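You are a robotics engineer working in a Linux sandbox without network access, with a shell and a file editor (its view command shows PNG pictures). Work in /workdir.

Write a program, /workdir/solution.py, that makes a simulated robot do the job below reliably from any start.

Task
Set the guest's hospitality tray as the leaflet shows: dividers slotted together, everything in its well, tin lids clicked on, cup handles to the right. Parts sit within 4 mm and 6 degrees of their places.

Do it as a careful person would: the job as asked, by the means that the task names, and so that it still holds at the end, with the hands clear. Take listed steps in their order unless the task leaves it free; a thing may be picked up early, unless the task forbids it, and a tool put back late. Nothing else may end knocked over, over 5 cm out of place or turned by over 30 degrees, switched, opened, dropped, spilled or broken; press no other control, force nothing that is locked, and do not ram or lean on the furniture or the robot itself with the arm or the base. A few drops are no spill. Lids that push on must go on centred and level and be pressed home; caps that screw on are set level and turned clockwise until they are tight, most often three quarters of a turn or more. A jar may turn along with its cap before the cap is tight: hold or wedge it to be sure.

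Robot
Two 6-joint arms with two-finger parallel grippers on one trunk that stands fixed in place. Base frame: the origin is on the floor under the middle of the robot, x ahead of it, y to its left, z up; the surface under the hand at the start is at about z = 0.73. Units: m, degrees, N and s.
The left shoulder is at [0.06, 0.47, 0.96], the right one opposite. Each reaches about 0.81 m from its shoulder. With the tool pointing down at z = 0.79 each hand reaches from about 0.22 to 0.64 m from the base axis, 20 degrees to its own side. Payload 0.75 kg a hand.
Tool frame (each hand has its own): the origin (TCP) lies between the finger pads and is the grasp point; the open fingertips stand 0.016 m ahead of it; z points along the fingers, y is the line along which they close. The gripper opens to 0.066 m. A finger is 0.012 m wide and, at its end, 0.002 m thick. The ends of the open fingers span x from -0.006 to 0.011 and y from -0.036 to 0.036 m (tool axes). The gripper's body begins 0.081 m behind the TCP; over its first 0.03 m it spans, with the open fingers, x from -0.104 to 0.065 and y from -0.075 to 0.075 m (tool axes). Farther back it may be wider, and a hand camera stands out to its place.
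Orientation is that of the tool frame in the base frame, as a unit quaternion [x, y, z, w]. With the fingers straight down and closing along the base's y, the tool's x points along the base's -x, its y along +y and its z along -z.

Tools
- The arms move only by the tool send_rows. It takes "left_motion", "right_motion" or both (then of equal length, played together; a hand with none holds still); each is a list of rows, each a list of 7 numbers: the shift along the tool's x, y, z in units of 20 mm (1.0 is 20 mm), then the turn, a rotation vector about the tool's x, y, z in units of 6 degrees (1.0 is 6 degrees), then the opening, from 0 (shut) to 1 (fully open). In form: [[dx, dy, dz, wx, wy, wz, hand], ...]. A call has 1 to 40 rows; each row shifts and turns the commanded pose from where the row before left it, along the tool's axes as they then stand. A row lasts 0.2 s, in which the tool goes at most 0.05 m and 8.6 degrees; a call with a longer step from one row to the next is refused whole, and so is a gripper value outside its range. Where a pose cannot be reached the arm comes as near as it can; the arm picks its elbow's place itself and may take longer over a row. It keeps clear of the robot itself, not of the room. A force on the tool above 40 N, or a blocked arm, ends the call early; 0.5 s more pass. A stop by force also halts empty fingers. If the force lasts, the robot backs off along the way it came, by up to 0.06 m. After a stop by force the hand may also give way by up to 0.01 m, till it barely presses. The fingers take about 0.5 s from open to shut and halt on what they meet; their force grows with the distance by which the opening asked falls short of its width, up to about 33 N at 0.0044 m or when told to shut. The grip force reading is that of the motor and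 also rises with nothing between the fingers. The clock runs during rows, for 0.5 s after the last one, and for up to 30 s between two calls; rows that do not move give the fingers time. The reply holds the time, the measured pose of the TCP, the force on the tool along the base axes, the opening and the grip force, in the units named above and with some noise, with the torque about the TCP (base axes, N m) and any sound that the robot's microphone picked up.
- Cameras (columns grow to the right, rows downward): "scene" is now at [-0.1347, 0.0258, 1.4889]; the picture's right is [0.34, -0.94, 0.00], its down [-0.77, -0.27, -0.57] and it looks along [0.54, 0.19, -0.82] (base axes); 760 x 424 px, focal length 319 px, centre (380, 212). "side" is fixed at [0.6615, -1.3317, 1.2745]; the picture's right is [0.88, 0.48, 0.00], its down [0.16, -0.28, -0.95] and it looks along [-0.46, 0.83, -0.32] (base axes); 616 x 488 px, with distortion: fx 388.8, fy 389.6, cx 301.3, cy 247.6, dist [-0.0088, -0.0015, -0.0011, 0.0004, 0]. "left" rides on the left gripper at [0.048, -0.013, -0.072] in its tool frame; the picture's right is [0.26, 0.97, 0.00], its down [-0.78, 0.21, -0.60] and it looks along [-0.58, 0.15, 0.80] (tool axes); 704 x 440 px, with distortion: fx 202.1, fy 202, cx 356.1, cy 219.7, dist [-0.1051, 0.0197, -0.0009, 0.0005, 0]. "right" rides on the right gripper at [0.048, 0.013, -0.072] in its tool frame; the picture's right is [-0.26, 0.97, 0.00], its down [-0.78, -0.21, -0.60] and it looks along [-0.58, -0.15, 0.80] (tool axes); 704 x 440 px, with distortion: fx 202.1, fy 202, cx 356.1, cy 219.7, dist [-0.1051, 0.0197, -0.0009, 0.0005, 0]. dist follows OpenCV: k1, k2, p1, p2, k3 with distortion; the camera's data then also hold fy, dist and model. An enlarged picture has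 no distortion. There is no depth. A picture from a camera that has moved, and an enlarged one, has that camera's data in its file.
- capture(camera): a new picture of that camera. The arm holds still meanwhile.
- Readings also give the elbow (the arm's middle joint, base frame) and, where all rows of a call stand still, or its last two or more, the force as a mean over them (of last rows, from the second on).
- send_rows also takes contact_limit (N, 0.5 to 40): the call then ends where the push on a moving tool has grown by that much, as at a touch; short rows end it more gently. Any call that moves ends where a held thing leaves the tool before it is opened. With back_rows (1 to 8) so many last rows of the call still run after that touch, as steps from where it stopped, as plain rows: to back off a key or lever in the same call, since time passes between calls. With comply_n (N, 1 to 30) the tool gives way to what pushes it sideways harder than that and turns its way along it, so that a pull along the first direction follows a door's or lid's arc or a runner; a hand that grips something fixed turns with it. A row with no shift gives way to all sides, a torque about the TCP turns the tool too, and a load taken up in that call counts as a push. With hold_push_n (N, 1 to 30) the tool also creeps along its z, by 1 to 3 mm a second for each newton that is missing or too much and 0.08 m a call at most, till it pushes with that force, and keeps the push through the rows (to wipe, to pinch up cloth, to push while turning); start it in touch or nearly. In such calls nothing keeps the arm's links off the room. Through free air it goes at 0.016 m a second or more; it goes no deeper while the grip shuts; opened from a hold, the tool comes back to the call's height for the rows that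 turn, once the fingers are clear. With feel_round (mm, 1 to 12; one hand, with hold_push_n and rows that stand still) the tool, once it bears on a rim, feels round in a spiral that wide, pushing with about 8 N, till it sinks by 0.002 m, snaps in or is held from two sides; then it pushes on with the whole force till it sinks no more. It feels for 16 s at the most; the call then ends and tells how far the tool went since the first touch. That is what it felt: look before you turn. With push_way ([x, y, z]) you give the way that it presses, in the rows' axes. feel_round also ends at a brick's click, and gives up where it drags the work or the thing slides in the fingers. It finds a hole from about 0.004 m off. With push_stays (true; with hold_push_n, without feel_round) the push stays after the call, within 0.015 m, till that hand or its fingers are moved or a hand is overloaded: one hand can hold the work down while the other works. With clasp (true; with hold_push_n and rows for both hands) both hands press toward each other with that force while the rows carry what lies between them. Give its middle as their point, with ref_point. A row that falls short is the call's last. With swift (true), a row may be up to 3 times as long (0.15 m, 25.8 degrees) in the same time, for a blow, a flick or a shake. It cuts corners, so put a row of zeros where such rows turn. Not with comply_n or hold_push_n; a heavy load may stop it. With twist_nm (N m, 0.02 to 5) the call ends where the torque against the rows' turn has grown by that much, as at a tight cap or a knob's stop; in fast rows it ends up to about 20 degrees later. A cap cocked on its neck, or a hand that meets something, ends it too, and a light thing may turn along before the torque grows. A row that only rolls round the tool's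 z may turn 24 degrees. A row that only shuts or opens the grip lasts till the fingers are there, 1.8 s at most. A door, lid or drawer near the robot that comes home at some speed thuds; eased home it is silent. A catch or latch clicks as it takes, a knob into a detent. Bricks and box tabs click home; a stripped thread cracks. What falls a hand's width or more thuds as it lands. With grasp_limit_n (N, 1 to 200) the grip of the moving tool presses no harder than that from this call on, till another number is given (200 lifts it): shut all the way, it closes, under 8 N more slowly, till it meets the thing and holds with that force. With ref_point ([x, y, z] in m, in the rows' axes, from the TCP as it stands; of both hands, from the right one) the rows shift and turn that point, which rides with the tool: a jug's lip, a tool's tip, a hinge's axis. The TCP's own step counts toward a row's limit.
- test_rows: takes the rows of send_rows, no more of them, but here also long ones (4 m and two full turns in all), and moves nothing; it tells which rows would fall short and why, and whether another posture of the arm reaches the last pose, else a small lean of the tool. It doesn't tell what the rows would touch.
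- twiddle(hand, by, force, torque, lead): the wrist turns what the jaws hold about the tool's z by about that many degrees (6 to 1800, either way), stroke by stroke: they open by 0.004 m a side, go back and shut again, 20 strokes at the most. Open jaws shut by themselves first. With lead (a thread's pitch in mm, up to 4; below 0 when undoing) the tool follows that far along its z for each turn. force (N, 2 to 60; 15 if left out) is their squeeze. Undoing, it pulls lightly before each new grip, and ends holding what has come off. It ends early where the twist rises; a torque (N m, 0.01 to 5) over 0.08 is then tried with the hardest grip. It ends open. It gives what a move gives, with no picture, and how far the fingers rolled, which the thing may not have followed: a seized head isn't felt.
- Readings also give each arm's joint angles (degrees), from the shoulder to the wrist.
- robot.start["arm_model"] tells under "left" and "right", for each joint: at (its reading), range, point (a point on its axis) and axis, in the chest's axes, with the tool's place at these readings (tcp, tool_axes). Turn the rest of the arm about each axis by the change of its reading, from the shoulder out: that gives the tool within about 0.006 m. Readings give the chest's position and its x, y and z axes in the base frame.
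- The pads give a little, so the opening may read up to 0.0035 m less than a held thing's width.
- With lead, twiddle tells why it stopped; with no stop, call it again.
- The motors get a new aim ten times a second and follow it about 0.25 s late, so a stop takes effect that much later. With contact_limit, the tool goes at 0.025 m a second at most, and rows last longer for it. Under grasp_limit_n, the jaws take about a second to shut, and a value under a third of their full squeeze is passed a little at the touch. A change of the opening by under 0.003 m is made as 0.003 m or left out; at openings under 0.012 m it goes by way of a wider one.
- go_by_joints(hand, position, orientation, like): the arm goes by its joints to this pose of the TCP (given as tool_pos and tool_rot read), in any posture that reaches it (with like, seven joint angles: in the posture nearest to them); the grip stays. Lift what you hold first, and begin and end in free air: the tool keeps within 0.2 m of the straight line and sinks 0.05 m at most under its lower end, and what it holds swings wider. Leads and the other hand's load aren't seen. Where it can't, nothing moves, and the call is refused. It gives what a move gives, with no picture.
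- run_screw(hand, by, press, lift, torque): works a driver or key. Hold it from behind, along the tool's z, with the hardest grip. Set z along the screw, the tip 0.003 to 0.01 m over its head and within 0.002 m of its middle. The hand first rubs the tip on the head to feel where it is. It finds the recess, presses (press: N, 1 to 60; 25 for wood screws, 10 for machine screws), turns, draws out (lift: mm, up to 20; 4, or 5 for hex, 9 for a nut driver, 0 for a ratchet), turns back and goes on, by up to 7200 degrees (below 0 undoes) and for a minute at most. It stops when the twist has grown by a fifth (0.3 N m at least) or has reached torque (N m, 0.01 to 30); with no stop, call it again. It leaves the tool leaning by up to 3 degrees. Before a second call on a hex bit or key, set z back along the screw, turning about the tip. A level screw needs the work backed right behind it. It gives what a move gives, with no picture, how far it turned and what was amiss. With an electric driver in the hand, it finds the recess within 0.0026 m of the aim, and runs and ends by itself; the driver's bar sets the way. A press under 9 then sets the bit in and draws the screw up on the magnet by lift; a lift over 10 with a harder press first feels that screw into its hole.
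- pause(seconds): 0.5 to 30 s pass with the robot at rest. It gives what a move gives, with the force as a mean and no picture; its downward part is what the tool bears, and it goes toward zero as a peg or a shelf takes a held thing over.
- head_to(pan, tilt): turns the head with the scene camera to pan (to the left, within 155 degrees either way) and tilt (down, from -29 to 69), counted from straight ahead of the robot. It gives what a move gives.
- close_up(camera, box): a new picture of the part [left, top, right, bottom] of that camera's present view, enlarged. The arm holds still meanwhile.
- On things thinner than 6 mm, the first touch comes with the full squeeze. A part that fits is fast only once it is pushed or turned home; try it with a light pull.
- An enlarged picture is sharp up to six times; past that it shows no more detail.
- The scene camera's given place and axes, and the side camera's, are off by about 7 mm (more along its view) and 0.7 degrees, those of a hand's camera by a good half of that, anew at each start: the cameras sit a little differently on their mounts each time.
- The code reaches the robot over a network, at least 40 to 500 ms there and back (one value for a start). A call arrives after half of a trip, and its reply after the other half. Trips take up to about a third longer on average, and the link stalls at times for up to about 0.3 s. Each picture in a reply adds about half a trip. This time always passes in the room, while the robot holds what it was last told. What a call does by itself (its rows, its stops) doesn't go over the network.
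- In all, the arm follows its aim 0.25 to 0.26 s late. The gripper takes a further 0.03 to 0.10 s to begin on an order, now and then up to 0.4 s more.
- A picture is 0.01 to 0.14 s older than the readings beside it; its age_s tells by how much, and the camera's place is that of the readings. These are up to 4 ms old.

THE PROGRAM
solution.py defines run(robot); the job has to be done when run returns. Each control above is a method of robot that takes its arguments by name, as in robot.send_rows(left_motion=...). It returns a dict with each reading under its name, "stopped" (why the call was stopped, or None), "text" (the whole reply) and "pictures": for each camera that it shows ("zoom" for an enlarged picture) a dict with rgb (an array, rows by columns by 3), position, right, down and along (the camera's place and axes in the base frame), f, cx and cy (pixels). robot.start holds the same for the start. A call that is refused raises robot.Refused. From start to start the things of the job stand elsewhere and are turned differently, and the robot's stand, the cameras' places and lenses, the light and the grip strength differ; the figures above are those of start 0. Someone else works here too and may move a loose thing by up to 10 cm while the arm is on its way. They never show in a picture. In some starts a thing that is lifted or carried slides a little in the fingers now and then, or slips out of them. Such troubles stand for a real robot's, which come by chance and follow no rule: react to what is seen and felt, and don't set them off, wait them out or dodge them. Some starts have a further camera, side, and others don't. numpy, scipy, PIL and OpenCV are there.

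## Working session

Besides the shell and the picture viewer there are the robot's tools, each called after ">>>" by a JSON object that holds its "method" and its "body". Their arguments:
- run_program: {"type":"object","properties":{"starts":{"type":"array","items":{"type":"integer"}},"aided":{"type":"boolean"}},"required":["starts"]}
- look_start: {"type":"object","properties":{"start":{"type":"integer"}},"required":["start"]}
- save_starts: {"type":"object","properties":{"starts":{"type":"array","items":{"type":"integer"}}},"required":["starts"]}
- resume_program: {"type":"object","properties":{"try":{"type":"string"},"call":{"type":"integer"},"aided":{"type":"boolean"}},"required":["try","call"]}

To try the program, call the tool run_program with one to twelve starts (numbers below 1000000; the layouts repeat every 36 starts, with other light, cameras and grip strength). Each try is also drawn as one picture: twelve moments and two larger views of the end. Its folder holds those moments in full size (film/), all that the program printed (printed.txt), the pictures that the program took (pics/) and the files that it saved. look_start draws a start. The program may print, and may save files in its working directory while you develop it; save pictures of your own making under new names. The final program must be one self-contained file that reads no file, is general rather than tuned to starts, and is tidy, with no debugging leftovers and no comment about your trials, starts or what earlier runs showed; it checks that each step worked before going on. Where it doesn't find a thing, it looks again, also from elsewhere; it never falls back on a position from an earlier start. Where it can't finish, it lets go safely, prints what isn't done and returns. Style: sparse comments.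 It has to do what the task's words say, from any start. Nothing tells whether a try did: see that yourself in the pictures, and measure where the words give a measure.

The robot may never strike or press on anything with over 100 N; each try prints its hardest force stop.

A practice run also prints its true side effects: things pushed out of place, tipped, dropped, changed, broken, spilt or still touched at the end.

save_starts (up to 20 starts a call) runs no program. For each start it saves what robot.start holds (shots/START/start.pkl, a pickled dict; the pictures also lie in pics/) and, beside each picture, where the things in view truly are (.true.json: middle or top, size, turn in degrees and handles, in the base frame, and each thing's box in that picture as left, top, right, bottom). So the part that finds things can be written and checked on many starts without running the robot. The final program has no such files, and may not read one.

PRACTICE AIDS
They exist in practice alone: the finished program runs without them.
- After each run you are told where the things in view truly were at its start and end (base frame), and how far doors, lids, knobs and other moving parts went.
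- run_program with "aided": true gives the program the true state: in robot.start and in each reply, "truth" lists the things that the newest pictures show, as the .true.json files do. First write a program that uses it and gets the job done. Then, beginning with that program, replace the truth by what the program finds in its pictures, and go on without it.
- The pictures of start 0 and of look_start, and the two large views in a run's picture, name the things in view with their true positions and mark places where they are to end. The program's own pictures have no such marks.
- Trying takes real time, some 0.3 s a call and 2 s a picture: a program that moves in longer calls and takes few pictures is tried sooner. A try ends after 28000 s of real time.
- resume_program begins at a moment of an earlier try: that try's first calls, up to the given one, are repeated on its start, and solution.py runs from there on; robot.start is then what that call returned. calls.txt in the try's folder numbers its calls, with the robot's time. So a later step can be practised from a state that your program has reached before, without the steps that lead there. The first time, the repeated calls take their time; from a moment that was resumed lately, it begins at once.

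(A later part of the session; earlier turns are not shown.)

```bash
cd /workdir; cat src/40_arm.py
```

```text
class Trouble(Exception):
    """A step did not work; the state of the job has to be looked at again."""


def turn_z(a):
    c, s, o = np.cos(a), np.sin(a), np.zeros_like(a)
    return np.moveaxis(np.array([[c, -s, o], [s, c, o], [o, o, o + 1]]), (0, 1), (-2, -1))


def turn_y(a):
    c, s, o = np.cos(a), np.sin(a), np.zeros_like(a)
    return np.moveaxis(np.array([[c, o, s], [o, o + 1, o], [-s, o, c]]), (0, 1), (-2, -1))


def hand_down(yaw, lean=0.0):
    """The tool pointing down, leaning by so much towards the side away from its camera, which is the side of yaw."""
    return rot((0, 0, yaw)) @ rot((0, np.pi - lean, 0))


class Chain:
    """Kinematics in plain angles: waist, shoulder from upright, elbow from straight, and the wrist's roll, pitch, roll."""

    USED = [0, 1, 3, 4, 5, 6]

    def __init__(self, model, chest):
        at, limits = (np.radians(model[k])[self.USED] for k in ("at", "range"))
        points, axes = np.array(model["point"])[self.USED] + chest, unit(np.array(model["axis"])[self.USED])
        T = pose(np.add(model["tcp"], chest), square(np.array(model["tool_axes"]).T))

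        def off_axis(p, i):
            return norm(np.cross(p - points[i], axes[i]))

        self.base = np.r_[points[0, :2], points[1, 2]]
        self.upper, self.hand = off_axis(self.base, 2), off_axis(T[:3, 3], 4)
        self.fore = off_axis(T[:3, 3] - self.hand * T[:3, 2], 2)
        self.reach, self.roll = self.upper + self.fore, 0.0
        q = self.solve(T)
        self.sign = np.sign((self.forward(q)[1][3:].T * axes).sum(1))
        self.zero = at - self.sign * q
        self.low, self.high = np.sort((limits - self.zero[:, None]) * self.sign[:, None]).T
        self.roll = (self.low[5] + self.high[5]) / 2

    def forward(self, q):
        """The tool's pose and its Jacobian."""
        R, p, origins, axes = np.eye(3), self.base, [], []
        for a, k, length in zip(q, (2, 1, 1, 2, 1, 2), (0, self.upper, self.fore, 0, self.hand, 0)):
            origins.append(p)
            axes.append(R[:, k])
            R = R @ rot(np.eye(3)[k] * a)
            p = p + R[:, 2] * length
        return pose(p, R), np.vstack([np.cross(axes, p - np.array(origins)).T, np.array(axes).T])

    def links(self, q):
        """The elbow's and the wrist's places and the tool's pose, for one set of angles or many."""
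        R = turn_z(q[..., 0]) @ turn_y(q[..., 1])
        elbow = self.base + R[..., 2] * self.upper
        R = R @ turn_y(q[..., 2])
        wrist = elbow + R[..., 2] * self.fore
        T = np.zeros(q.shape[:-1] + (4, 4))
        T[..., :3, :3] = R @ turn_z(q[..., 3]) @ turn_y(q[..., 4]) @ turn_z(q[..., 5])
        T[..., :3, 3], T[..., 3, 3] = wrist + T[..., :3, 2] * self.hand, 1
        return elbow, wrist, T

    def solve(self, T):
        """Joint angles for one pose or many; the elbow comes out straight where the pose is too far."""
        w = T[..., :3, 3] - self.hand * T[..., :3, 2] - self.base
        far = np.linalg.norm(w, axis=-1)
        waist = np.arctan2(w[..., 1], w[..., 0])
        elbow = np.arccos(np.clip((far ** 2 - self.upper ** 2 - self.fore ** 2) / (2 * self.upper * self.fore), -1, 1))
        shoulder = np.arccos(w[..., 2] / far) - np.arctan2(self.fore * np.sin(elbow), self.upper + self.fore * np.cos(elbow))
        R = np.swapaxes(turn_z(waist) @ turn_y(shoulder + elbow), -1, -2) @ T[..., :3, :3]
        roll = self.roll + wrap(np.arctan2(R[..., 2, 1], -R[..., 2, 0]) - self.roll)
        return np.stack([waist, shoulder, elbow, np.arctan2(R[..., 1, 2], R[..., 0, 2]), np.arccos(np.clip(R[..., 2, 2], -1, 1)), roll], -1)

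    def room(self, q):
        """How far, in radians, the angles keep from their limits, a straight elbow and a straight wrist."""
        to_limits = np.minimum(q - self.low, self.high - q).min(-1) - 1.5 * DEG
        return np.minimum.reduce([to_limits, q[..., 2] - 14 * DEG, q[..., 4] - 14 * DEG, 100 * DEG - np.abs(q[..., 3])])

    def levers(self, q):
        """Gravity's lever about each joint."""
        fore = self.fore * np.sin(q[..., 1] + q[..., 2])
        hand = self.hand / 2 * np.sin(q[..., 1] + q[..., 2] + q[..., 4])
        return np.stack([0 * fore, self.upper * np.sin(q[..., 1]) + fore + hand, fore + hand, 0 * fore, hand, 0 * fore], -1)


class Arm:
    """One arm. It learns from its camera where its hand truly is, and makes up for the friction of its joints."""

    # Unknowns: joint offsets, sag, the world's shift, the hand's shift on the wrist, and an error that holds only nearby.
    OFFSET, SAG, WORLD, WRIST, NEARBY = (slice(6 * i, 6 * i + 6) for i in range(5))
    NEARBY_COV = spread(0.35, 0.1)
    STIFFNESS = np.array([90.0, 200.0, 200.0, 25.0, 70.0, 8.0])
    SCATTER = np.array([0.1, 0.14, 0.2, 0.1, 0.15, 0.15]) * DEG

    def __init__(self, link, name):
        self.link, self.name = link, name
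        start = link.robot.start
        self.chain = Chain(start["arm_model"][name], np.array(start["chest position"]))
        self.x = np.zeros(30)
        self.P = block_diag(np.diag((np.array([1.2, 0.7, 0.7, 2.8, 2.0, 2.8]) * DEG) ** 2), np.eye(6) * (1.5 * DEG) ** 2,
                            spread(7, np.array([0.15, 0.15, 0.8])), spread(0.4, 0.4), self.NEARBY_COV)
        self.q = self.angles(start)
        self.aim = self.chain.forward(self.q)[0]
        self.opening, self.trim = 1.0, np.zeros((2, 6))
        self.held, self.hold, self.hold_cov = None, None, None
        self.mount, self.adrift = None, True

    @property
    def width(self):
        return self.link.state[self.name + "_gripper_width"]

    @property
    def force(self):
        return np.array(self.link.state[self.name + "_wrist_force"])

    @property
    def pose(self):
        return self.truly(self.q)

    def angles(self, state):
        q = (np.radians(state[self.name + "_joint angles"])[Chain.USED] - self.chain.zero) * self.chain.sign
        read = pose(state[self.name + "_tool_pos"], Rotation.from_quat(state[self.name + "_tool_rot"]).as_matrix())
        T, J = self.chain.forward(q)
        w = np.array([20000, 20000, 20000, 1700, 1700, 1700])
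        return q + np.linalg.lstsq(np.vstack([J * w[:, None], 2000 * np.eye(6)]), np.r_[gap(read, T) * w, np.zeros(6)], rcond=None)[0]

    def moved_to(self, q):
        keep = np.exp(-norm((q - self.q) * (0.5, 0.5, 0.4, 0.2, 0.2, 0.05)) / 0.08)
        self.x[self.NEARBY] *= keep
        self.P[self.NEARBY] *= keep
        self.P[:, self.NEARBY] *= keep
        self.P[self.NEARBY, self.NEARBY] += (1 - keep ** 2) * self.NEARBY_COV
        self.q = q

    def frames(self):
        world = pose(MIDDLE) @ nudge(np.eye(4), self.x[self.WORLD]) @ pose(-MIDDLE)
        return world, nudge(np.eye(4), self.x[self.WRIST])

    def truly(self, q):
        world, wrist = self.frames()
        T = world @ self.chain.links(q + self.x[self.OFFSET] + self.x[self.SAG] * self.chain.levers(q))[2] @ wrist
        T[..., :3, 3] += self.x[self.NEARBY][:3]
        T[..., :3, :3] = rot(self.x[self.NEARBY][3:]) @ T[..., :3, :3]
        return T

    def joints(self, T):
        """The readings at which the hand is truly at T (one pose or many)."""
        world, wrist = self.frames()
        T = np.array(T, float)
        T[..., :3, 3] -= self.x[self.NEARBY][:3]
        T[..., :3, :3] = rot(-self.x[self.NEARBY][3:]) @ T[..., :3, :3]
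        q = self.chain.solve(inv(world) @ T @ inv(wrist)) - self.x[self.OFFSET]
        return q - self.x[self.SAG] * self.chain.levers(q - self.x[self.SAG] * self.chain.levers(q))

    def room(self, q):
        return np.minimum(self.chain.room(q), q[..., 2] + self.x[2] - 14 * DEG)

    def within_reach(self, T):
        """Joint angles for poses, each drawn towards the shoulder as far as it must be."""
        inward = unit((self.chain.base - T[:, :3, 3] + self.chain.hand * T[:, :3, 2]) * (1, 1, 0))
        tries = np.repeat(T[:, None], 60, 1)
        tries[..., :3, 3] += inward[:, None] * (np.arange(60) * 2 * MM)[:, None]
        q = self.joints(tries)
        return q[np.arange(len(T)), np.minimum(self.room(q), -1e-9).argmax(1)]

    def sensitivity(self):
        """How the hand's pose changes with the unknowns."""
        T, J = self.chain.forward(self.q + self.x[self.OFFSET])
        return np.hstack([J, J * self.chain.levers(self.q), carry(T[:3, 3] - MIDDLE), block_diag(T[:3, :3], T[:3, :3]), np.eye(6)])

    def learn(self, H, S, fit, seen):
        """Takes in that a thing, expected with covariance S, was seen shifted by `seen`."""
        K = self.P @ H.T @ np.linalg.inv(S)
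        self.x = self.x + K @ seen
        self.P = self.P - K @ (S - fit.cov) @ K.T

    def play(self, q):
        """How far the aim has to lead each joint when it turns one way and the other."""
        lever = self.chain.levers(q)[1]
        return np.array([[-0.14, -0.5 - 4.0 * lever, -0.8, -0.12, -0.25, -0.14], [0.14, -0.25, 0.05, 0.14, 0.15, 0.16]]) * DEG + self.trim

    def lead(self, q, way):
        back, ahead = self.play(q)
        return q + (ahead + back) / 2 + (ahead - back) / 2 * way

    def send(self, aims, **options):
        """Moves the commanded pose through these joint angles, one row each where the step allows it."""
        rows, at = [], self.aim
        for q in aims:
            T = self.chain.forward(q)[0]
            d = gap(T, at)
            n = int(max(norm(d[:3]) / 0.045, norm(d[3:]) / (8 * DEG))) + 1
            for _ in range(n):
                rows.append([*(at[:3, :3].T @ d[:3] / n / 0.02), *(at[:3, :3].T @ d[3:] / n / (6 * DEG)), self.opening])
                at = nudge(at, d / n)
        for i in range(0, len(rows), 40):
            reply = self.link.call("send_rows", **{self.name + "_motion": np.array(rows[i:i + 40]).tolist()}, **options)
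            if reply["stopped"]:
                self.aim, self.adrift = self.chain.forward(self.q)[0], True
                raise Trouble(f"the {self.name} arm was stopped: {reply['stopped']}")
        self.aim = at
        return reply

    def take_bearings(self):
        """In free air: makes the commanded pose known exactly."""
        T = self.chain.forward(self.lead(self.q, 0))[0]
        try:
            self.link.call("go_by_joints", hand=self.name, position=T[:3, 3].tolist(), orientation=Rotation.from_matrix(T[:3, :3]).as_quat().tolist())
            self.aim, self.adrift = T, False
            self.trim[:] = 0
        except self.link.robot.Refused:
            pass

    def run(self, path, learn=True, **options):
        """Takes the joints through a path, one row for each of its points."""
        steps = np.diff(np.vstack([self.q, path]), axis=0)
        ways = np.tanh(steps / (0.04 * DEG))
        aims = [self.lead(q, way) for q, way in zip(path, ways)]
        reply = self.send(aims, **options)
        if learn:
            miss = np.clip(path[-1] - self.q, -0.6 * DEG, 0.6 * DEG) * (np.abs(ways[-1]) > 0.7)
            ahead = ways[-1] > 0
            self.trim = np.clip(0.95 * self.trim + miss * np.array([np.where(ahead, 0.15, 0.4), np.where(ahead, 0.4, 0.15)]), -1.5 * DEG, 1.5 * DEG)
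        return reply

    def follow(self, poses, **options):
        return self.run(self.joints(np.array(poses)), **options)

    def straight(self, T, step=0.015, **options):
        start = self.pose
        d = gap(T, start)
        n = int(max(norm(d[:3]) / step, norm(d[3:]) / (5 * DEG))) + 1
        return self.follow([nudge(start, d * k / n) for k in range(1, n + 1)], **options)

    def correction(self, T, point, allowed):
        """The joints' step towards T. It uses only joints that do more good than their own scatter does harm.

        The miss is measured at `point`, a frame in the tool, against what is allowed there (mm and degrees)."""
        now = self.pose
        at = now @ point
        W = block_diag(at[:3, :3].T, at[:3, :3].T) / (np.array(allowed) * np.repeat([MM, DEG], 3))[:, None]
        miss = W @ gap(T @ point, at)
        J = W @ carry(at[:3, 3] - now[:3, 3]) @ self.chain.forward(self.q + self.x[self.OFFSET])[1]
        harm = ((J * self.SCATTER) ** 2).sum(0)
        best, step = miss @ miss, np.zeros(6)
        for subset in range(1, 64):
            use = (subset >> np.arange(6) & 1).astype(bool)
            d = np.linalg.solve(J[:, use].T @ J[:, use] + np.eye(use.sum()) * 10, J[:, use].T @ miss)
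            cost = norm(miss - J[:, use] @ d) ** 2 + 0.7 * harm[use].sum()
            if cost < best:
                best, step = cost, np.zeros(6)
                step[use] = d
        return step, norm(miss)

    def settle(self, T, point=np.eye(4), allowed=(0.6, 0.6, 1.0, 1.0, 1.0, 1.0), tries=5):
        for _ in range(tries):
            step, miss = self.correction(T, point, allowed)
            if miss < 1.3 or not step.any():
                break
            self.run([self.q + step])

    def grip(self, width, force=None):
        """Sets the fingers while the arm rests."""
        self.opening = float(np.clip(width / SPAN, 0, 1))
        rows = [[0, 0, 0, 0, 0, 0, self.opening]] * (6 if force else 2)
        self.link.call("send_rows", **{self.name + "_motion": rows}, **({"grasp_limit_n": force} if force else {}))

    def relax(self):
        self.send([self.lead(self.q, 0)])

    def push(self, q, force):
        """Bears down with a force, by aiming each joint beyond q as far as its spring needs."""
        twist = self.chain.forward(q)[1][2] * -force
        return self.send([self.lead(q, np.tanh(twist / 0.3)) + twist / self.STIFFNESS] * 3)

    def picture(self):
        """A picture of the hand's camera, with the fingers marked as blind. The first ones show where the camera sits."""
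        view = View(self.link.call("capture", camera=self.name)["pictures"][self.name])
        if self.mount is None:
            told = inv(self.chain.forward(self.q)[0]) @ view.told
            fit = locate(Fingers(self.width), np.eye(4), spread(np.array([3.5, 3.5, 5]), 0.35), [(view, told, None)], keep=5)
            if not fit.good(0.7):
                raise Trouble(f"the {self.name} camera does not show its fingers")
            self.mount = inv(fit.T) @ told
        return self.blinded(view)

    def enlarged(self, view, points):
        """A close-up of points given in the tool's frame."""
        uv = view.pixels(apply(inv(self.mount), points))
        zoom = View(self.link.call("close_up", camera=self.name, box=view.box(uv))["pictures"]["zoom"])
        return self.blinded(zoom)

    def blinded(self, view):
        view.T = self.pose @ self.mount
        for hull in Fingers(self.width).hulls:
            view.cover(view.blind, apply(inv(self.mount), hull), view.f[0] / 50)
        return view


class Link:
    """The way to the robot; it keeps the newest readings."""

    def __init__(self, robot):
        self.robot, self.state, self.arms = robot, robot.start, []
        self.arms = [Arm(self, name) for name in ("left", "right")]

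    def call(self, name, **arguments):
        reply = getattr(self.robot, name)(**arguments)
        if "left_tool_pos" in reply:
            self.state = reply
            for arm in self.arms:
                arm.moved_to(arm.angles(reply))
        return reply

    def panorama(self, points, f=1280):
        """Close-ups of the scene camera, joined into one sharp picture that shows these points."""
        whole = self.call("capture", camera="scene")["pictures"]["scene"]
        view = View(whole)
        size, k = np.array([view.w, view.h]), f / view.f[0]
        tile = np.rint(size / k).astype(int)
        uv = view.project(points)
        count = np.ceil(np.ptp(uv, axis=0) / (tile - 2) - 0.1).clip(1, size // tile).astype(int)
        span = count * (tile - 2) + 2
        corner = np.clip((uv.min(0) + uv.max(0) - span) / 2, 0, size - span).astype(int)
        centre = (view.c + 0.5 - corner) * k
        rgb = np.zeros((int(span[1] * k), int(span[0] * k), 3), np.uint8)
        for at in np.ndindex(*count):
            low = corner + np.array(at) * (tile - 2)
            part = View(self.call("close_up", camera="scene", box=[*low.tolist(), *(low + tile).tolist()])["pictures"]["zoom"])
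            M = np.c_[np.diag(f / part.f), centre - 0.5 - part.c * f / part.f]
            shown = cv2.warpAffine(np.ones((part.h, part.w), np.uint8), M, rgb.shape[1::-1], flags=cv2.INTER_NEAREST) > 0
            rgb[shown] = cv2.warpAffine(part.rgb, M, rgb.shape[1::-1], flags=cv2.INTER_CUBIC, borderMode=cv2.BORDER_REPLICATE)[shown]
        return View(dict(whole, rgb=rgb, f=f, fy=f, cx=centre[0], cy=centre[1], dist=None))
```

```bash
cd /workdir; cat src/50_find.py src/60_plan.py
```

```text
AREA = np.array([(0.2, -0.66), (0.84, 0.72)])


def tint(rgb):
    """Colour without brightness: red against green, and both against blue."""
    rgb = np.asarray(rgb, np.float32)
    r, g, b = np.moveaxis(rgb, -1, 0)
    return np.stack([r - g, (r + g) / 2 - b], -1) / (rgb.max(-1)[..., None] + 10)


class Overhead:
    """A picture redrawn as from above; it is true for what lies at height z."""

    def __init__(self, view, z, cell, area=AREA):
        self.origin, self.cell = area[0], cell
        X, Y = np.meshgrid(*(np.arange(a, b, cell) for a, b in area.T), indexing="ij")
        P = apply(inv(view.T), np.stack([X, Y, 0 * X + z], -1))
        uv = view.pixels(P)
        self.seen = view.clear(uv) & (P[..., 2] > 0.02)
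        blur = max(0.3, 0.35 * cell * view.f[0] / (view.T[2, 3] - z) * 0.7)
        self.rgb = cv2.remap(cv2.GaussianBlur(view.rgb, (0, 0), blur), uv.astype(np.float32), None, cv2.INTER_LINEAR, borderMode=cv2.BORDER_REPLICATE)

    def grain(self):
        """The edges' directions, as two layers: the cosine and the sine of twice their angle."""
        x = np.sqrt(self.rgb.astype(np.float32) + 6) * 16
        x = cv2.GaussianBlur(cv2.transform(x, np.array([[0.33, 0.4, 0.27], [0.9, -0.9, 0], [0.4, 0.4, -0.8]], np.float32)), (0, 0), 0.7)
        gx, gy = (cv2.Scharr(x, cv2.CV_32F, *d, scale=1 / 32) for d in ((0, 1), (1, 0)))
        xx, xy, yy = ((a * b).sum(-1) for a, b in ((gx, gx), (gx, gy), (gy, gy)))
        scale = self.seen / (xx + yy + 12)
        return [((yy - xx) * scale).astype(np.float32), (-2 * xy * scale).astype(np.float32)]

    def response(self, layer, P, weights):
        n = int(np.abs(P[:, :2]).max() / self.cell) + 2
        kernel = np.zeros((2 * n + 1,) * 2, np.float32)
        np.add.at(kernel, tuple(np.rint(P[:, :2] / self.cell).astype(int).T + n), weights)
        return cv2.filter2D(layer, -1, kernel, borderType=cv2.BORDER_CONSTANT)

    def edge_response(self, grain, P, t):
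        a = 2 * np.arctan2(t[:, 1], t[:, 0])
        return self.response(grain[0], P, np.cos(a) / len(a)) + self.response(grain[1], P, np.sin(a) / len(a))

    def peaks(self, score, yaws, count, apart, least):
        """The best places (x, y, yaw) of score(yaw), a map like this one."""
        best, way = np.full(self.seen.shape, -9, np.float32), np.zeros(self.seen.shape)
        for yaw in yaws:
            s = score(yaw)
            way[s > best] = yaw
            best = np.maximum(best, s)
        found = []
        while len(found) < count and best.max() > least:
            i, j = np.unravel_index(best.argmax(), best.shape)
            found.append((*(self.origin + np.array([i, j]) * self.cell), way[i, j]))
            cv2.circle(best, (int(j), int(i)), int(apart / self.cell), -9, -1)
        return found


def patch(x0, x1, y0, y1, weight):
    """Rows of x, y and weight that fill a rectangle given in mm."""
    P = np.array([(x, y) for x in np.arange(x0, x1, 1.9) for y in np.arange(y0, y1, 1.9)]) * MM
    return np.c_[P, np.full(len(P), weight / len(P))]


def stencil_peaks(top, layer, stencil, yaws, count):
    layer = (layer * top.seen).astype(np.float32)
    return top.peaks(lambda yaw: top.response(layer, stencil[:, :2] @ turn_z(yaw)[:2, :2].T, stencil[:, 2]), yaws, count, 0.03, 0.2)


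def masked(view, C, shape, T, others, margin=0.012):
    """A sight of the part of a picture around a shape, with what the other things hide of it blanked out."""
    seen = apply(inv(C) @ T, shape.skin)
    far = max(np.median(seen[:, 2]), 0.05)
    part = view.part(seen[seen[:, 2] > min(0.01, seen[:, 2].max() - 1e-6)], 10 + margin * view.f[0] / far)
    mask = part.blind.copy()
    for other_shape, other in others:
        for hull in other_shape.hulls:
            P = apply(inv(C) @ other, hull)
            part.cover(mask, P, 1.5 + 0.0012 * view.f[0] / max(np.median(P[:, 2]), 0.05))
    return part, C, mask


def in_front(things, thing, eye):
    """The things that may hide this one from the eye."""
    def far(t):
        return norm(t.middle[:2] - eye[:2])

    def before(t):
        if thing.kind.name == "tray" or t.kind.name == "tray":
            return t.kind.name != "tray"
        for a, b, sign in ((t, thing, 1), (thing, t, -1)):
            if isinstance(a.shape, Divider) and not isinstance(b.shape, Divider):
                return sign * np.prod(apply(inv(a.T), [eye, b.middle])[:, 1]) < 0
        if norm(t.middle[:2] - thing.middle[:2]) < 0.015:
            return t.middle[2] > thing.middle[2]
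        return far(t) < far(thing) or isinstance(t.shape, Divider)

    return [(t.shape, t.T) for t in things if t is not thing and before(t)]


def colour_error(thing, view, C, mask):
    """How far the colour that a thing shows is from that of its kind."""
    eye = apply(inv(thing.T), C[:3, 3]) / MM
    P = ring(*thing.kind.ring, 2.0)[0]
    uv = view.pixels(apply(inv(C) @ thing.T, P[~thing.shape.hides(P, eye)] * MM))
    u, v = np.rint(uv[view.clear(uv, mask)]).astype(int).T
    if len(u) < 4:
        return 1.0
    rgb = view.rgb[v, u]
    dull = thing.kind.colour == WHITE and np.median(rgb) < 0.9 * np.median(view.rgb)
    return float(np.percentile(np.linalg.norm(tint(rgb) - thing.kind.colour, axis=1), 40)) + dull


def face_handle(cup, view, C, mask):
    """Turns a cup to where the picture shows its handle."""
    def support(yaw):
        T = inv(C) @ cup.T @ flat(0, 0, 0, yaw)
        P, t = cup.shape.handle(inv(T)[:3, 3] / MM, 1.5)
        uv, ahead = (view.pixels(apply(T, Q * MM)) for Q in (P, P + 0.1 * t))
        ok = view.clear(uv, mask)
        if not ok.any():
            return 0.0
        offset, weight = view.edges(uv[ok], unit(ahead - uv)[ok, ::-1] * (-1, 1), 2)
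        return (weight * np.exp(-offset ** 2 / 2)).sum() / (ok.sum() + 12)

    cup.T = cup.T @ flat(0, 0, 0, max(np.arange(0, 360, 2) * DEG, key=support))


def find_tray(view, things):
    """The tray's best fit anywhere in a picture."""
    top = Overhead(view, TABLE + RIM * MM, 3 * MM)
    grain = [cv2.GaussianBlur(layer, (0, 0), 1.0) for layer in top.grain()]
    rim = [(x * (OUTER[0] - 3), y * (OUTER[1] - 3), 0) for x, y in ((-1, -1), (1, -1), (1, 1), (-1, 1))]
    P, t = joined([line(rim[i - 1], rim[i], 2) for i in range(4)])
    shape, fits = KINDS["tray"].shape, []
    for x, y, yaw in top.peaks(lambda a: top.edge_response(grain, P @ turn_z(a).T * MM, t @ turn_z(a).T), np.arange(0, 180, 2) * DEG, 4, 0.025, 0.1):
        sight = masked(view, view.T, shape, flat(x, y, TABLE, yaw), [], 0.03)
        for T in (flat(x, y, TABLE, yaw), flat(x, y, TABLE, yaw + np.pi)):
            mask = masked(view, view.T, shape, T, [(t.shape, T @ t.seat) for t in things if t.seat is not None], 0.03)[2]
            fits.append(locate(shape, T, spread(np.array([7, 7, 8]), np.array([0.7, 0.7, 1.5])), [(sight[0], view.T, mask if mask.shape == sight[2].shape else None)]))
        if any(fit.good(0.7) for fit in fits):
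            break
    return max(fits, key=lambda fit: fit.match, default=None)


def find_leaflet(view):
    """The leaflet's pose, if the picture shows it."""
    top, sheet = Overhead(view, TABLE, 4 * MM, AREA + ((0, 0), (0.06, 0))), Sheet()
    light = cv2.morphologyEx(top.rgb.min(-1), cv2.MORPH_CLOSE, np.ones((3, 3), np.uint8))
    ground, paper = np.percentile(light[top.seen], (50, 96))
    half = sheet.half / MM
    stencil = np.vstack([patch(1, 20, -half, half, 1), patch(-20, -1, -half, half, -1)] +
                        [patch(0, 70, s * (half + d) - 7, s * (half + d) + 7, w) for s in (-1, 1) for d, w in ((-7, 0.3), (14, -0.3))])
    fits = []
    for x, y, yaw in stencil_peaks(top, np.clip((light - ground) / max(paper - ground, 1), 0, 1), stencil, np.arange(-30, 31, 1.5) * DEG, 3):
        T = flat(x, y, TABLE, yaw) @ pose(R=rot((0, sheet.lean, 0)))
        fits.append(locate(sheet, T, spread(np.array([8, 8, 1]), np.array([0.2, 2, 1.5])), [masked(view, view.T, sheet, T, [], 0.03)]))
    best = max(fits, key=lambda fit: fit.match, default=None)
    return best.T if best and best.good(0.45) else None


def find_divider(kind, view, things):
    """A divider that stands in its holder; which way round it stands is only a guess."""
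    rest = copy.copy(view)
    rest.blind = view.blind.copy()
    for thing in things:
        rest.cover(rest.blind, apply(inv(view.T) @ thing.T, thing.shape.skin))
    top = Overhead(rest, TABLE + 0.036, 2 * MM)
    wood = np.exp(-(np.linalg.norm(tint(top.rgb) - WOOD, axis=-1) / 0.22) ** 4)
    half = kind.shape.radius / MM
    stencil = np.vstack([patch(-half, half, -2, 2, 1)] + [patch(-half, half, s * 48 - 4, s * 48 + 4, -0.4) for s in (-1, 1)] +
                        [patch(s * (half + d) - 10, s * (half + d) + 10, -3, 3, w) for s in (-1, 1) for d, w in ((-10, 0.2), (14, -0.4))])
    shape, best = Divider(2 * half, kind.shape.slot, kind.shape.slot_up, HOLDERS[kind.name]), None
    for x, y, yaw in stencil_peaks(top, wood, stencil, np.arange(-45, 135, 2) * DEG, 4):
        for turn in (0, np.pi):
            thing = Thing(kind, flat(x, y, TABLE + 0.004, yaw + turn), spread(np.array([8, 8, 0.7]), np.array([0.3, 0.3, 1.5])), shape)
            fit = locate(shape, thing.T, thing.cov, [masked(view, view.T, shape, thing.T, in_front(things, thing, view.T[:3, 3]), 0.025)])
            if fit.good(0.55, 120) and (best is None or fit.match > best[0]):
                best = fit.match, Thing(kind, fit.T, spread(np.array([2, 2, 1]), np.array([1, 0.3, 0.5])), shape)


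def find_round(view, wanted, things, area=AREA, least=0.6):
    """Finds the wanted kinds of round things where they stand upright on the table, beside the things already known."""
    wanted, things, found, trials = list(wanted), list(things), [], []
    eye, cov = view.T[:3, 3], spread(np.array([2.5, 2.5, 0.7]), np.array([0.3, 0.3, 1]))
    for shape in dict.fromkeys(kind.shape for kind in wanted):
        r, z = shape.circles[-1][:2]
        top = Overhead(view, TABLE + z * MM, 1.3 * MM, area)
        P, t = joined([ring(c[0], 0, 1.0)[:2] for c in shape.circles if c[1] == z and c[0] > 9])
        grain = [cv2.GaussianBlur(layer, (0, 0), 0.6) for layer in top.grain()]
        for x, y, _ in top.peaks(lambda yaw: top.edge_response(grain, P * MM, t), [0], 14, 0.012, 0.15):
            trials += [Thing(kind, flat(x, y, TABLE), cov) for kind in dict.fromkeys(wanted) if kind.shape is shape]

    def rated(trial):
        sight = masked(view, view.T, trial.shape, trial.T, in_front(things, trial, eye))
        error = colour_error(trial, *sight)
        if error > 0.5:
            return 0.0
        body = BODIES.get(trial.shape, trial.shape)
        fit = refine(body, trial.T, trial.T, cov, [sight], (4, 3, 2))
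        trial.T, trial.sight = fit.T, sight
        trial.count = fit.count
        return fit.match * min(1, fit.count / 30) - 1.5 * max(0, colour_error(trial, *sight) - 0.2)

    def free(trial):
        return not any(overlap(trial, other) for other in things)

    for _ in range(2):
        scores = [(rated(trial), i) for i, trial in enumerate(trials) if trial.kind in wanted and free(trial)]
        for score, i in sorted(scores, reverse=True):
            trial = trials[i]
            if score > least and trial.kind in wanted and free(trial) and (not found or rated(trial) > least):
                if trial.shape is CUP:
                    face_handle(trial, *trial.sight)
                trial.score = score
                trial.cov, trial.sight = spread(np.array([1.5, 1.5, 0.7]), np.array([0.3, 0.3, 8])), None
                wanted.remove(trial.kind)
                things.append(trial)
                found.append(trial)
    return found


def overlap(thing, other):
    """Whether a round thing would stand where another thing is."""
    x, y, _ = np.abs(apply(inv(other.T), thing.middle)) / MM
    r = thing.shape.radius / MM - 3
    if other.kind.name == "tray":
        return x < OUTER[0] + r and y < OUTER[1] + r
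    if isinstance(other.shape, Divider):
        return x < other.shape.radius / MM + r and y < r
    return np.hypot(x, y) < other.shape.radius / MM + r


PAD = np.array([2.5, 0, 8]) * MM


def gripper_points(opening):
    """Spheres (x, y, z, radius) that outline the hand in the tool's frame."""
    half, balls = opening / 2 / MM, []
    levels, backs, fronts, thicks = (-81, -55, -27, -8, 16.7), (-25, -25, -17, -11, -2), (25, 22, 17, 13, 8), (42, 36, 31, 13, 2.4)
    for z in (16.7, 11, 4, -4, -13, -22, -32, -45, -60):
        back, front, thick = (np.interp(z, levels, v) for v in (backs, fronts, thicks))
        xs, ys = (np.linspace(a, b, int((b - a) / (6 if z > -25 else 14)) + 2) for a, b in ((back, front), (half, half + thick)))
        balls += [(x, s * y, z, 0) for x in xs for y in ys for s in (-1, 1) if x in xs[[0, -1]] or y in ys[[0, -1]]]
    wide = max(58, half + 42) - 14
    balls += [(x, y, -95, 14) for x in (-14, 14) for y in np.linspace(-wide, wide, 7)]
    balls += [(x, y, z, 14) for x in (-90, -70, -50, -30, 32, 51) for y in (-20, 0, 20) for z in (-95, -120)]
    balls += [(48, 13, -75, 17), (48, -13, -75, 17)] + [(0, 0, z, 38) for z in (-125, -150, -175, -200)]
    return np.array(balls) * MM


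class Obstacles:
    """What the arm must keep off: upright cylinders and boxes."""

    def __init__(self, things, fixtures):
        self.cylinders = []
        self.boxes = [(np.eye(4), np.array([-1, -2, 0]), np.array([2, 2, TABLE - 0.005])),
                      (np.eye(4), np.array([-1, -0.62, 0]), np.array([0.185, 0.62, 0.835]))] + list(fixtures)
        for thing in things:
            if thing.kind.name == "tray":
                (ox, oy), (ix, iy) = OUTER, INNER
                parts = [((-ox, -oy, 0), (ox, oy, FOAM - 5)), BLOCK]
                for s in (-1, 1):
                    parts += [((s * ix, -oy, 0), (s * ox, oy, POSTS)), ((-ox, s * iy, 0), (ox, s * oy, RIM))]
                self.boxes += [(thing.T, *np.sort(np.array(part) * MM, axis=0)) for part in parts]
            elif isinstance(thing.shape, Divider) or tilt_of(thing.T) > 8 * DEG:
                self.boxes.append((thing.T, thing.shape.skin.min(0), thing.shape.skin.max(0)))
            else:
                self.cylinders += [(*apply(thing.T, (x, 0, top)), r) for x, r, top in thing.shape.tiers if r > 0]

    def distance(self, P):
        P = P.astype(np.float32)
        low, high = P.reshape(-1, 3).min(0) - 0.08, P.reshape(-1, 3).max(0) + 0.08
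        best = np.full(P.shape[:-1], 0.08, np.float32)
        for x, y, top, r in self.cylinders:
            if low[0] - r < x < high[0] + r and low[1] - r < y < high[1] + r and top > low[2]:
                side, above = np.hypot(P[..., 0] - x, P[..., 1] - y) - r, P[..., 2] - top
                best = np.minimum(best, np.hypot(np.maximum(side, 0), np.maximum(above, 0)) + np.minimum(np.maximum(side, above), 0))
        for T, lo, hi in self.boxes:
            box = apply(T, corners(lo, hi))
            if (box.min(0) < high).all() and (box.max(0) > low).all():
                d = np.abs((P - apply(T, (lo + hi) / 2).astype(np.float32)) @ T[:3, :3].astype(np.float32)) - ((hi - lo) / 2).astype(np.float32)
                best = np.minimum(best, np.linalg.norm(np.maximum(d, 0), axis=-1) + np.minimum(d.max(-1), 0))
        return best

    def clearance(self, arm, q, opening, load=None):
        """How far the hand, its load (points in the tool's frame) and the forearm keep off, for each set of angles."""
        balls = gripper_points(opening)
        if load is not None:
            balls = np.vstack([balls, np.c_[load, np.zeros(len(load))]])
        T = arm.truly(q)
        elbow, wrist, _ = arm.chain.links(q)
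        wrist_now = T[:, :3, 3] - arm.chain.hand * T[:, :3, 2]
        fore = wrist_now[:, None] + (elbow - wrist)[:, None] * np.linspace(0.1, 0.9, 8)[:, None]
        P = np.concatenate([balls[:, :3] @ np.swapaxes(T[:, :3, :3], 1, 2) + T[:, None, :3, 3], fore], 1)
        return (self.distance(P) - np.r_[balls[:, 3], np.full(8, 0.035)]).min(1)


def lifted(T, dz):
    T = np.array(T)
    T[..., 2, 3] += dz
    return T


class Grasps:
    """The ways to hold a kind of thing: the tool's pose in the thing's frame as it is taken and once it is held."""

    def __init__(self, kind):
        rows = []
        if isinstance(kind.shape, Divider):
            reach = kind.shape.radius - 0.011
            for x in np.linspace(-reach, reach, 17):
                for yaw, lean in np.array([(a, b) for a in (0, 180) for b in range(-10, 46, 8)]) * DEG:
                    keep = self.at((x, 0, kind.grip_height), hand_down(yaw, lean))
                    for tilt in np.array([0, 3, -3, 6, -6, 10, -10]) * DEG:
                        take = self.at((x, 0, kind.grip_height), rot((tilt, 0, 0)) @ keep[:3, :3])
                        rows.append((take, keep, (x / 0.1) ** 2 + (lean / 0.55) ** 2 + abs(tilt) / DEG * 1.5))
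        elif kind.name == "saucer":
            for side, tilt, lean in np.array([(a, b, c) for a in (0, 180) for b in (8, 0, -8) for c in (0, 10, 20, 30)]) * DEG:
                R = rot((tilt, 0, 0)) @ hand_down(side, lean)
                tip = np.array([3, -R[1, 1] / abs(R[1, 1]) * kind.grip_width / MM / 2, 16.5]) * MM
                keep = pose(np.array([0, 21, 7.0 + 5 * np.sin(lean)]) * MM - R @ tip, R)
                rows.append((keep, keep, (lean / 0.3) ** 2 + ((tilt - 5 * DEG) / 0.2) ** 2))
        else:
            yaws = [0] if kind.round else [a + b for a in range(-50, 51, 10) for b in (0, 180)]
            for yaw, lean in np.array([(a, b) for a in yaws for b in range(0, 56, 6)]) * DEG:
                keep = self.at((0, 0, kind.grip_height), hand_down(yaw, lean))
                rows.append((keep, keep, (lean / 0.45) ** 2 + np.sin(yaw) ** 2))
        self.take, self.keep, self.cost = (np.array(column) for column in zip(*rows))

    @staticmethod
    def at(point, R):
        return pose(np.array(point) - R @ PAD, R)


def turns(kind):
    """The turns about its own axis that leave a kind of thing the same."""
    return np.array([flat(0, 0, 0, a * DEG) for a in (range(0, 360, 10) if kind.round else [0])])


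def rate(arm, T, obstacles, opening, rise, least=1.5 * MM):
    """The cost of working at these poses: infinite out of reach or too near something, and rising towards that."""
    shape, T = T.shape[:-2], T.reshape(-1, 4, 4)
    q = arm.joints(T)
    room = np.minimum(arm.room(q), arm.room(arm.joints(lifted(T, rise))) + 1 * DEG)
    cost = np.full(len(T), np.inf)
    ok = np.flatnonzero(room > 0)
    if len(ok):
        clear = np.concatenate([obstacles.clearance(arm, q[part], opening) for part in np.array_split(ok, len(ok) // 150 + 1)])
        cost[ok] = np.where(clear > least, 6 * np.exp(-(clear - least) / 0.003) + 3 * np.exp(-room[ok] / (2.5 * DEG)), np.inf)
        cost[ok] += 0.15 * (q[ok, 5] - arm.chain.roll) ** 2 + 0.8 * q[ok, 3] ** 2
    return cost.reshape(shape)


def stride(arm, path, step):
    """A path of joint angles cut into rows of at most this length."""
    T = arm.chain.links(path)[2]
    turn = np.arccos(np.clip((np.einsum("nij,nij->n", T[1:, :3, :3], T[:-1, :3, :3]) - 1) / 2, -1, 1))
    length = np.r_[0, np.cumsum(np.maximum(np.linalg.norm(np.diff(T[:, :3, 3], axis=0), axis=1) / step, turn / (7 * DEG)) + 1e-9)]
    at = np.linspace(0, length[-1], int(length[-1]) + 2)[1:]
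    return np.stack([np.interp(at, length, column) for column in path.T], -1)


def route(arm, T, obstacles, load, margin=16 * MM):
    """The lowest free way to a pose: up, across and down, as rows of joint angles."""
    start, best = arm.pose, (-np.inf, None)
    opening = max(arm.width, arm.opening * SPAN)
    for rise, pull in sorted(((a, b) for a in (0, 25, 50, 80, 120, 170, 230) for b in (0, 15, 35, 60)), key=lambda c: c[0] + 3 * c[1]):
        low, high = sorted((start[2, 3], T[2, 3]))
        level = low + rise * MM
        up, down = (arm.within_reach(lifted([A] * 12, np.linspace(0, max(level - A[2, 3], 0), 12))) for A in (start, T))
        up[0], down[0] = arm.q, arm.joints(T)
        s = np.linspace(0, 1, 30)[:, None]
        across = up[-1] + (down[-1] - up[-1]) * s + np.sin(np.pi * s) * np.array([0, -0.55, 1, 0, -0.45, 0]) * pull * DEG
        path = np.vstack([up, across, down[::-1]])
        clear = obstacles.clearance(arm, path, opening, load)
        P = arm.truly(path)[:, :3, 3]
        ends = [min(clear[i], margin) - 1.5 * MM + 0.15 * np.linalg.norm((P - P[i])[:, :2], axis=1) for i in (0, -1)]
        slack = (clear - np.minimum(margin, np.minimum(*ends))).min() + min(0, arm.room(across[1:-1]).min() + 2 * DEG)
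        if slack > best[0]:
            best = slack, (up, across, down[::-1])
        if slack >= 0:
            break
    if best[0] < -0.6 * margin:
        raise Trouble(f"the {arm.name} arm has no free way")
    legs = [stride(arm, leg, step) for leg, step in zip(best[1], (0.02, 0.035, 0.02)) if np.abs(leg[-1] - leg[0]).max() > 0.01 * DEG]
    return np.vstack([np.vstack([leg, leg[-1]]) for leg in legs])[:-1] if legs else best[1][2][-1:]
```

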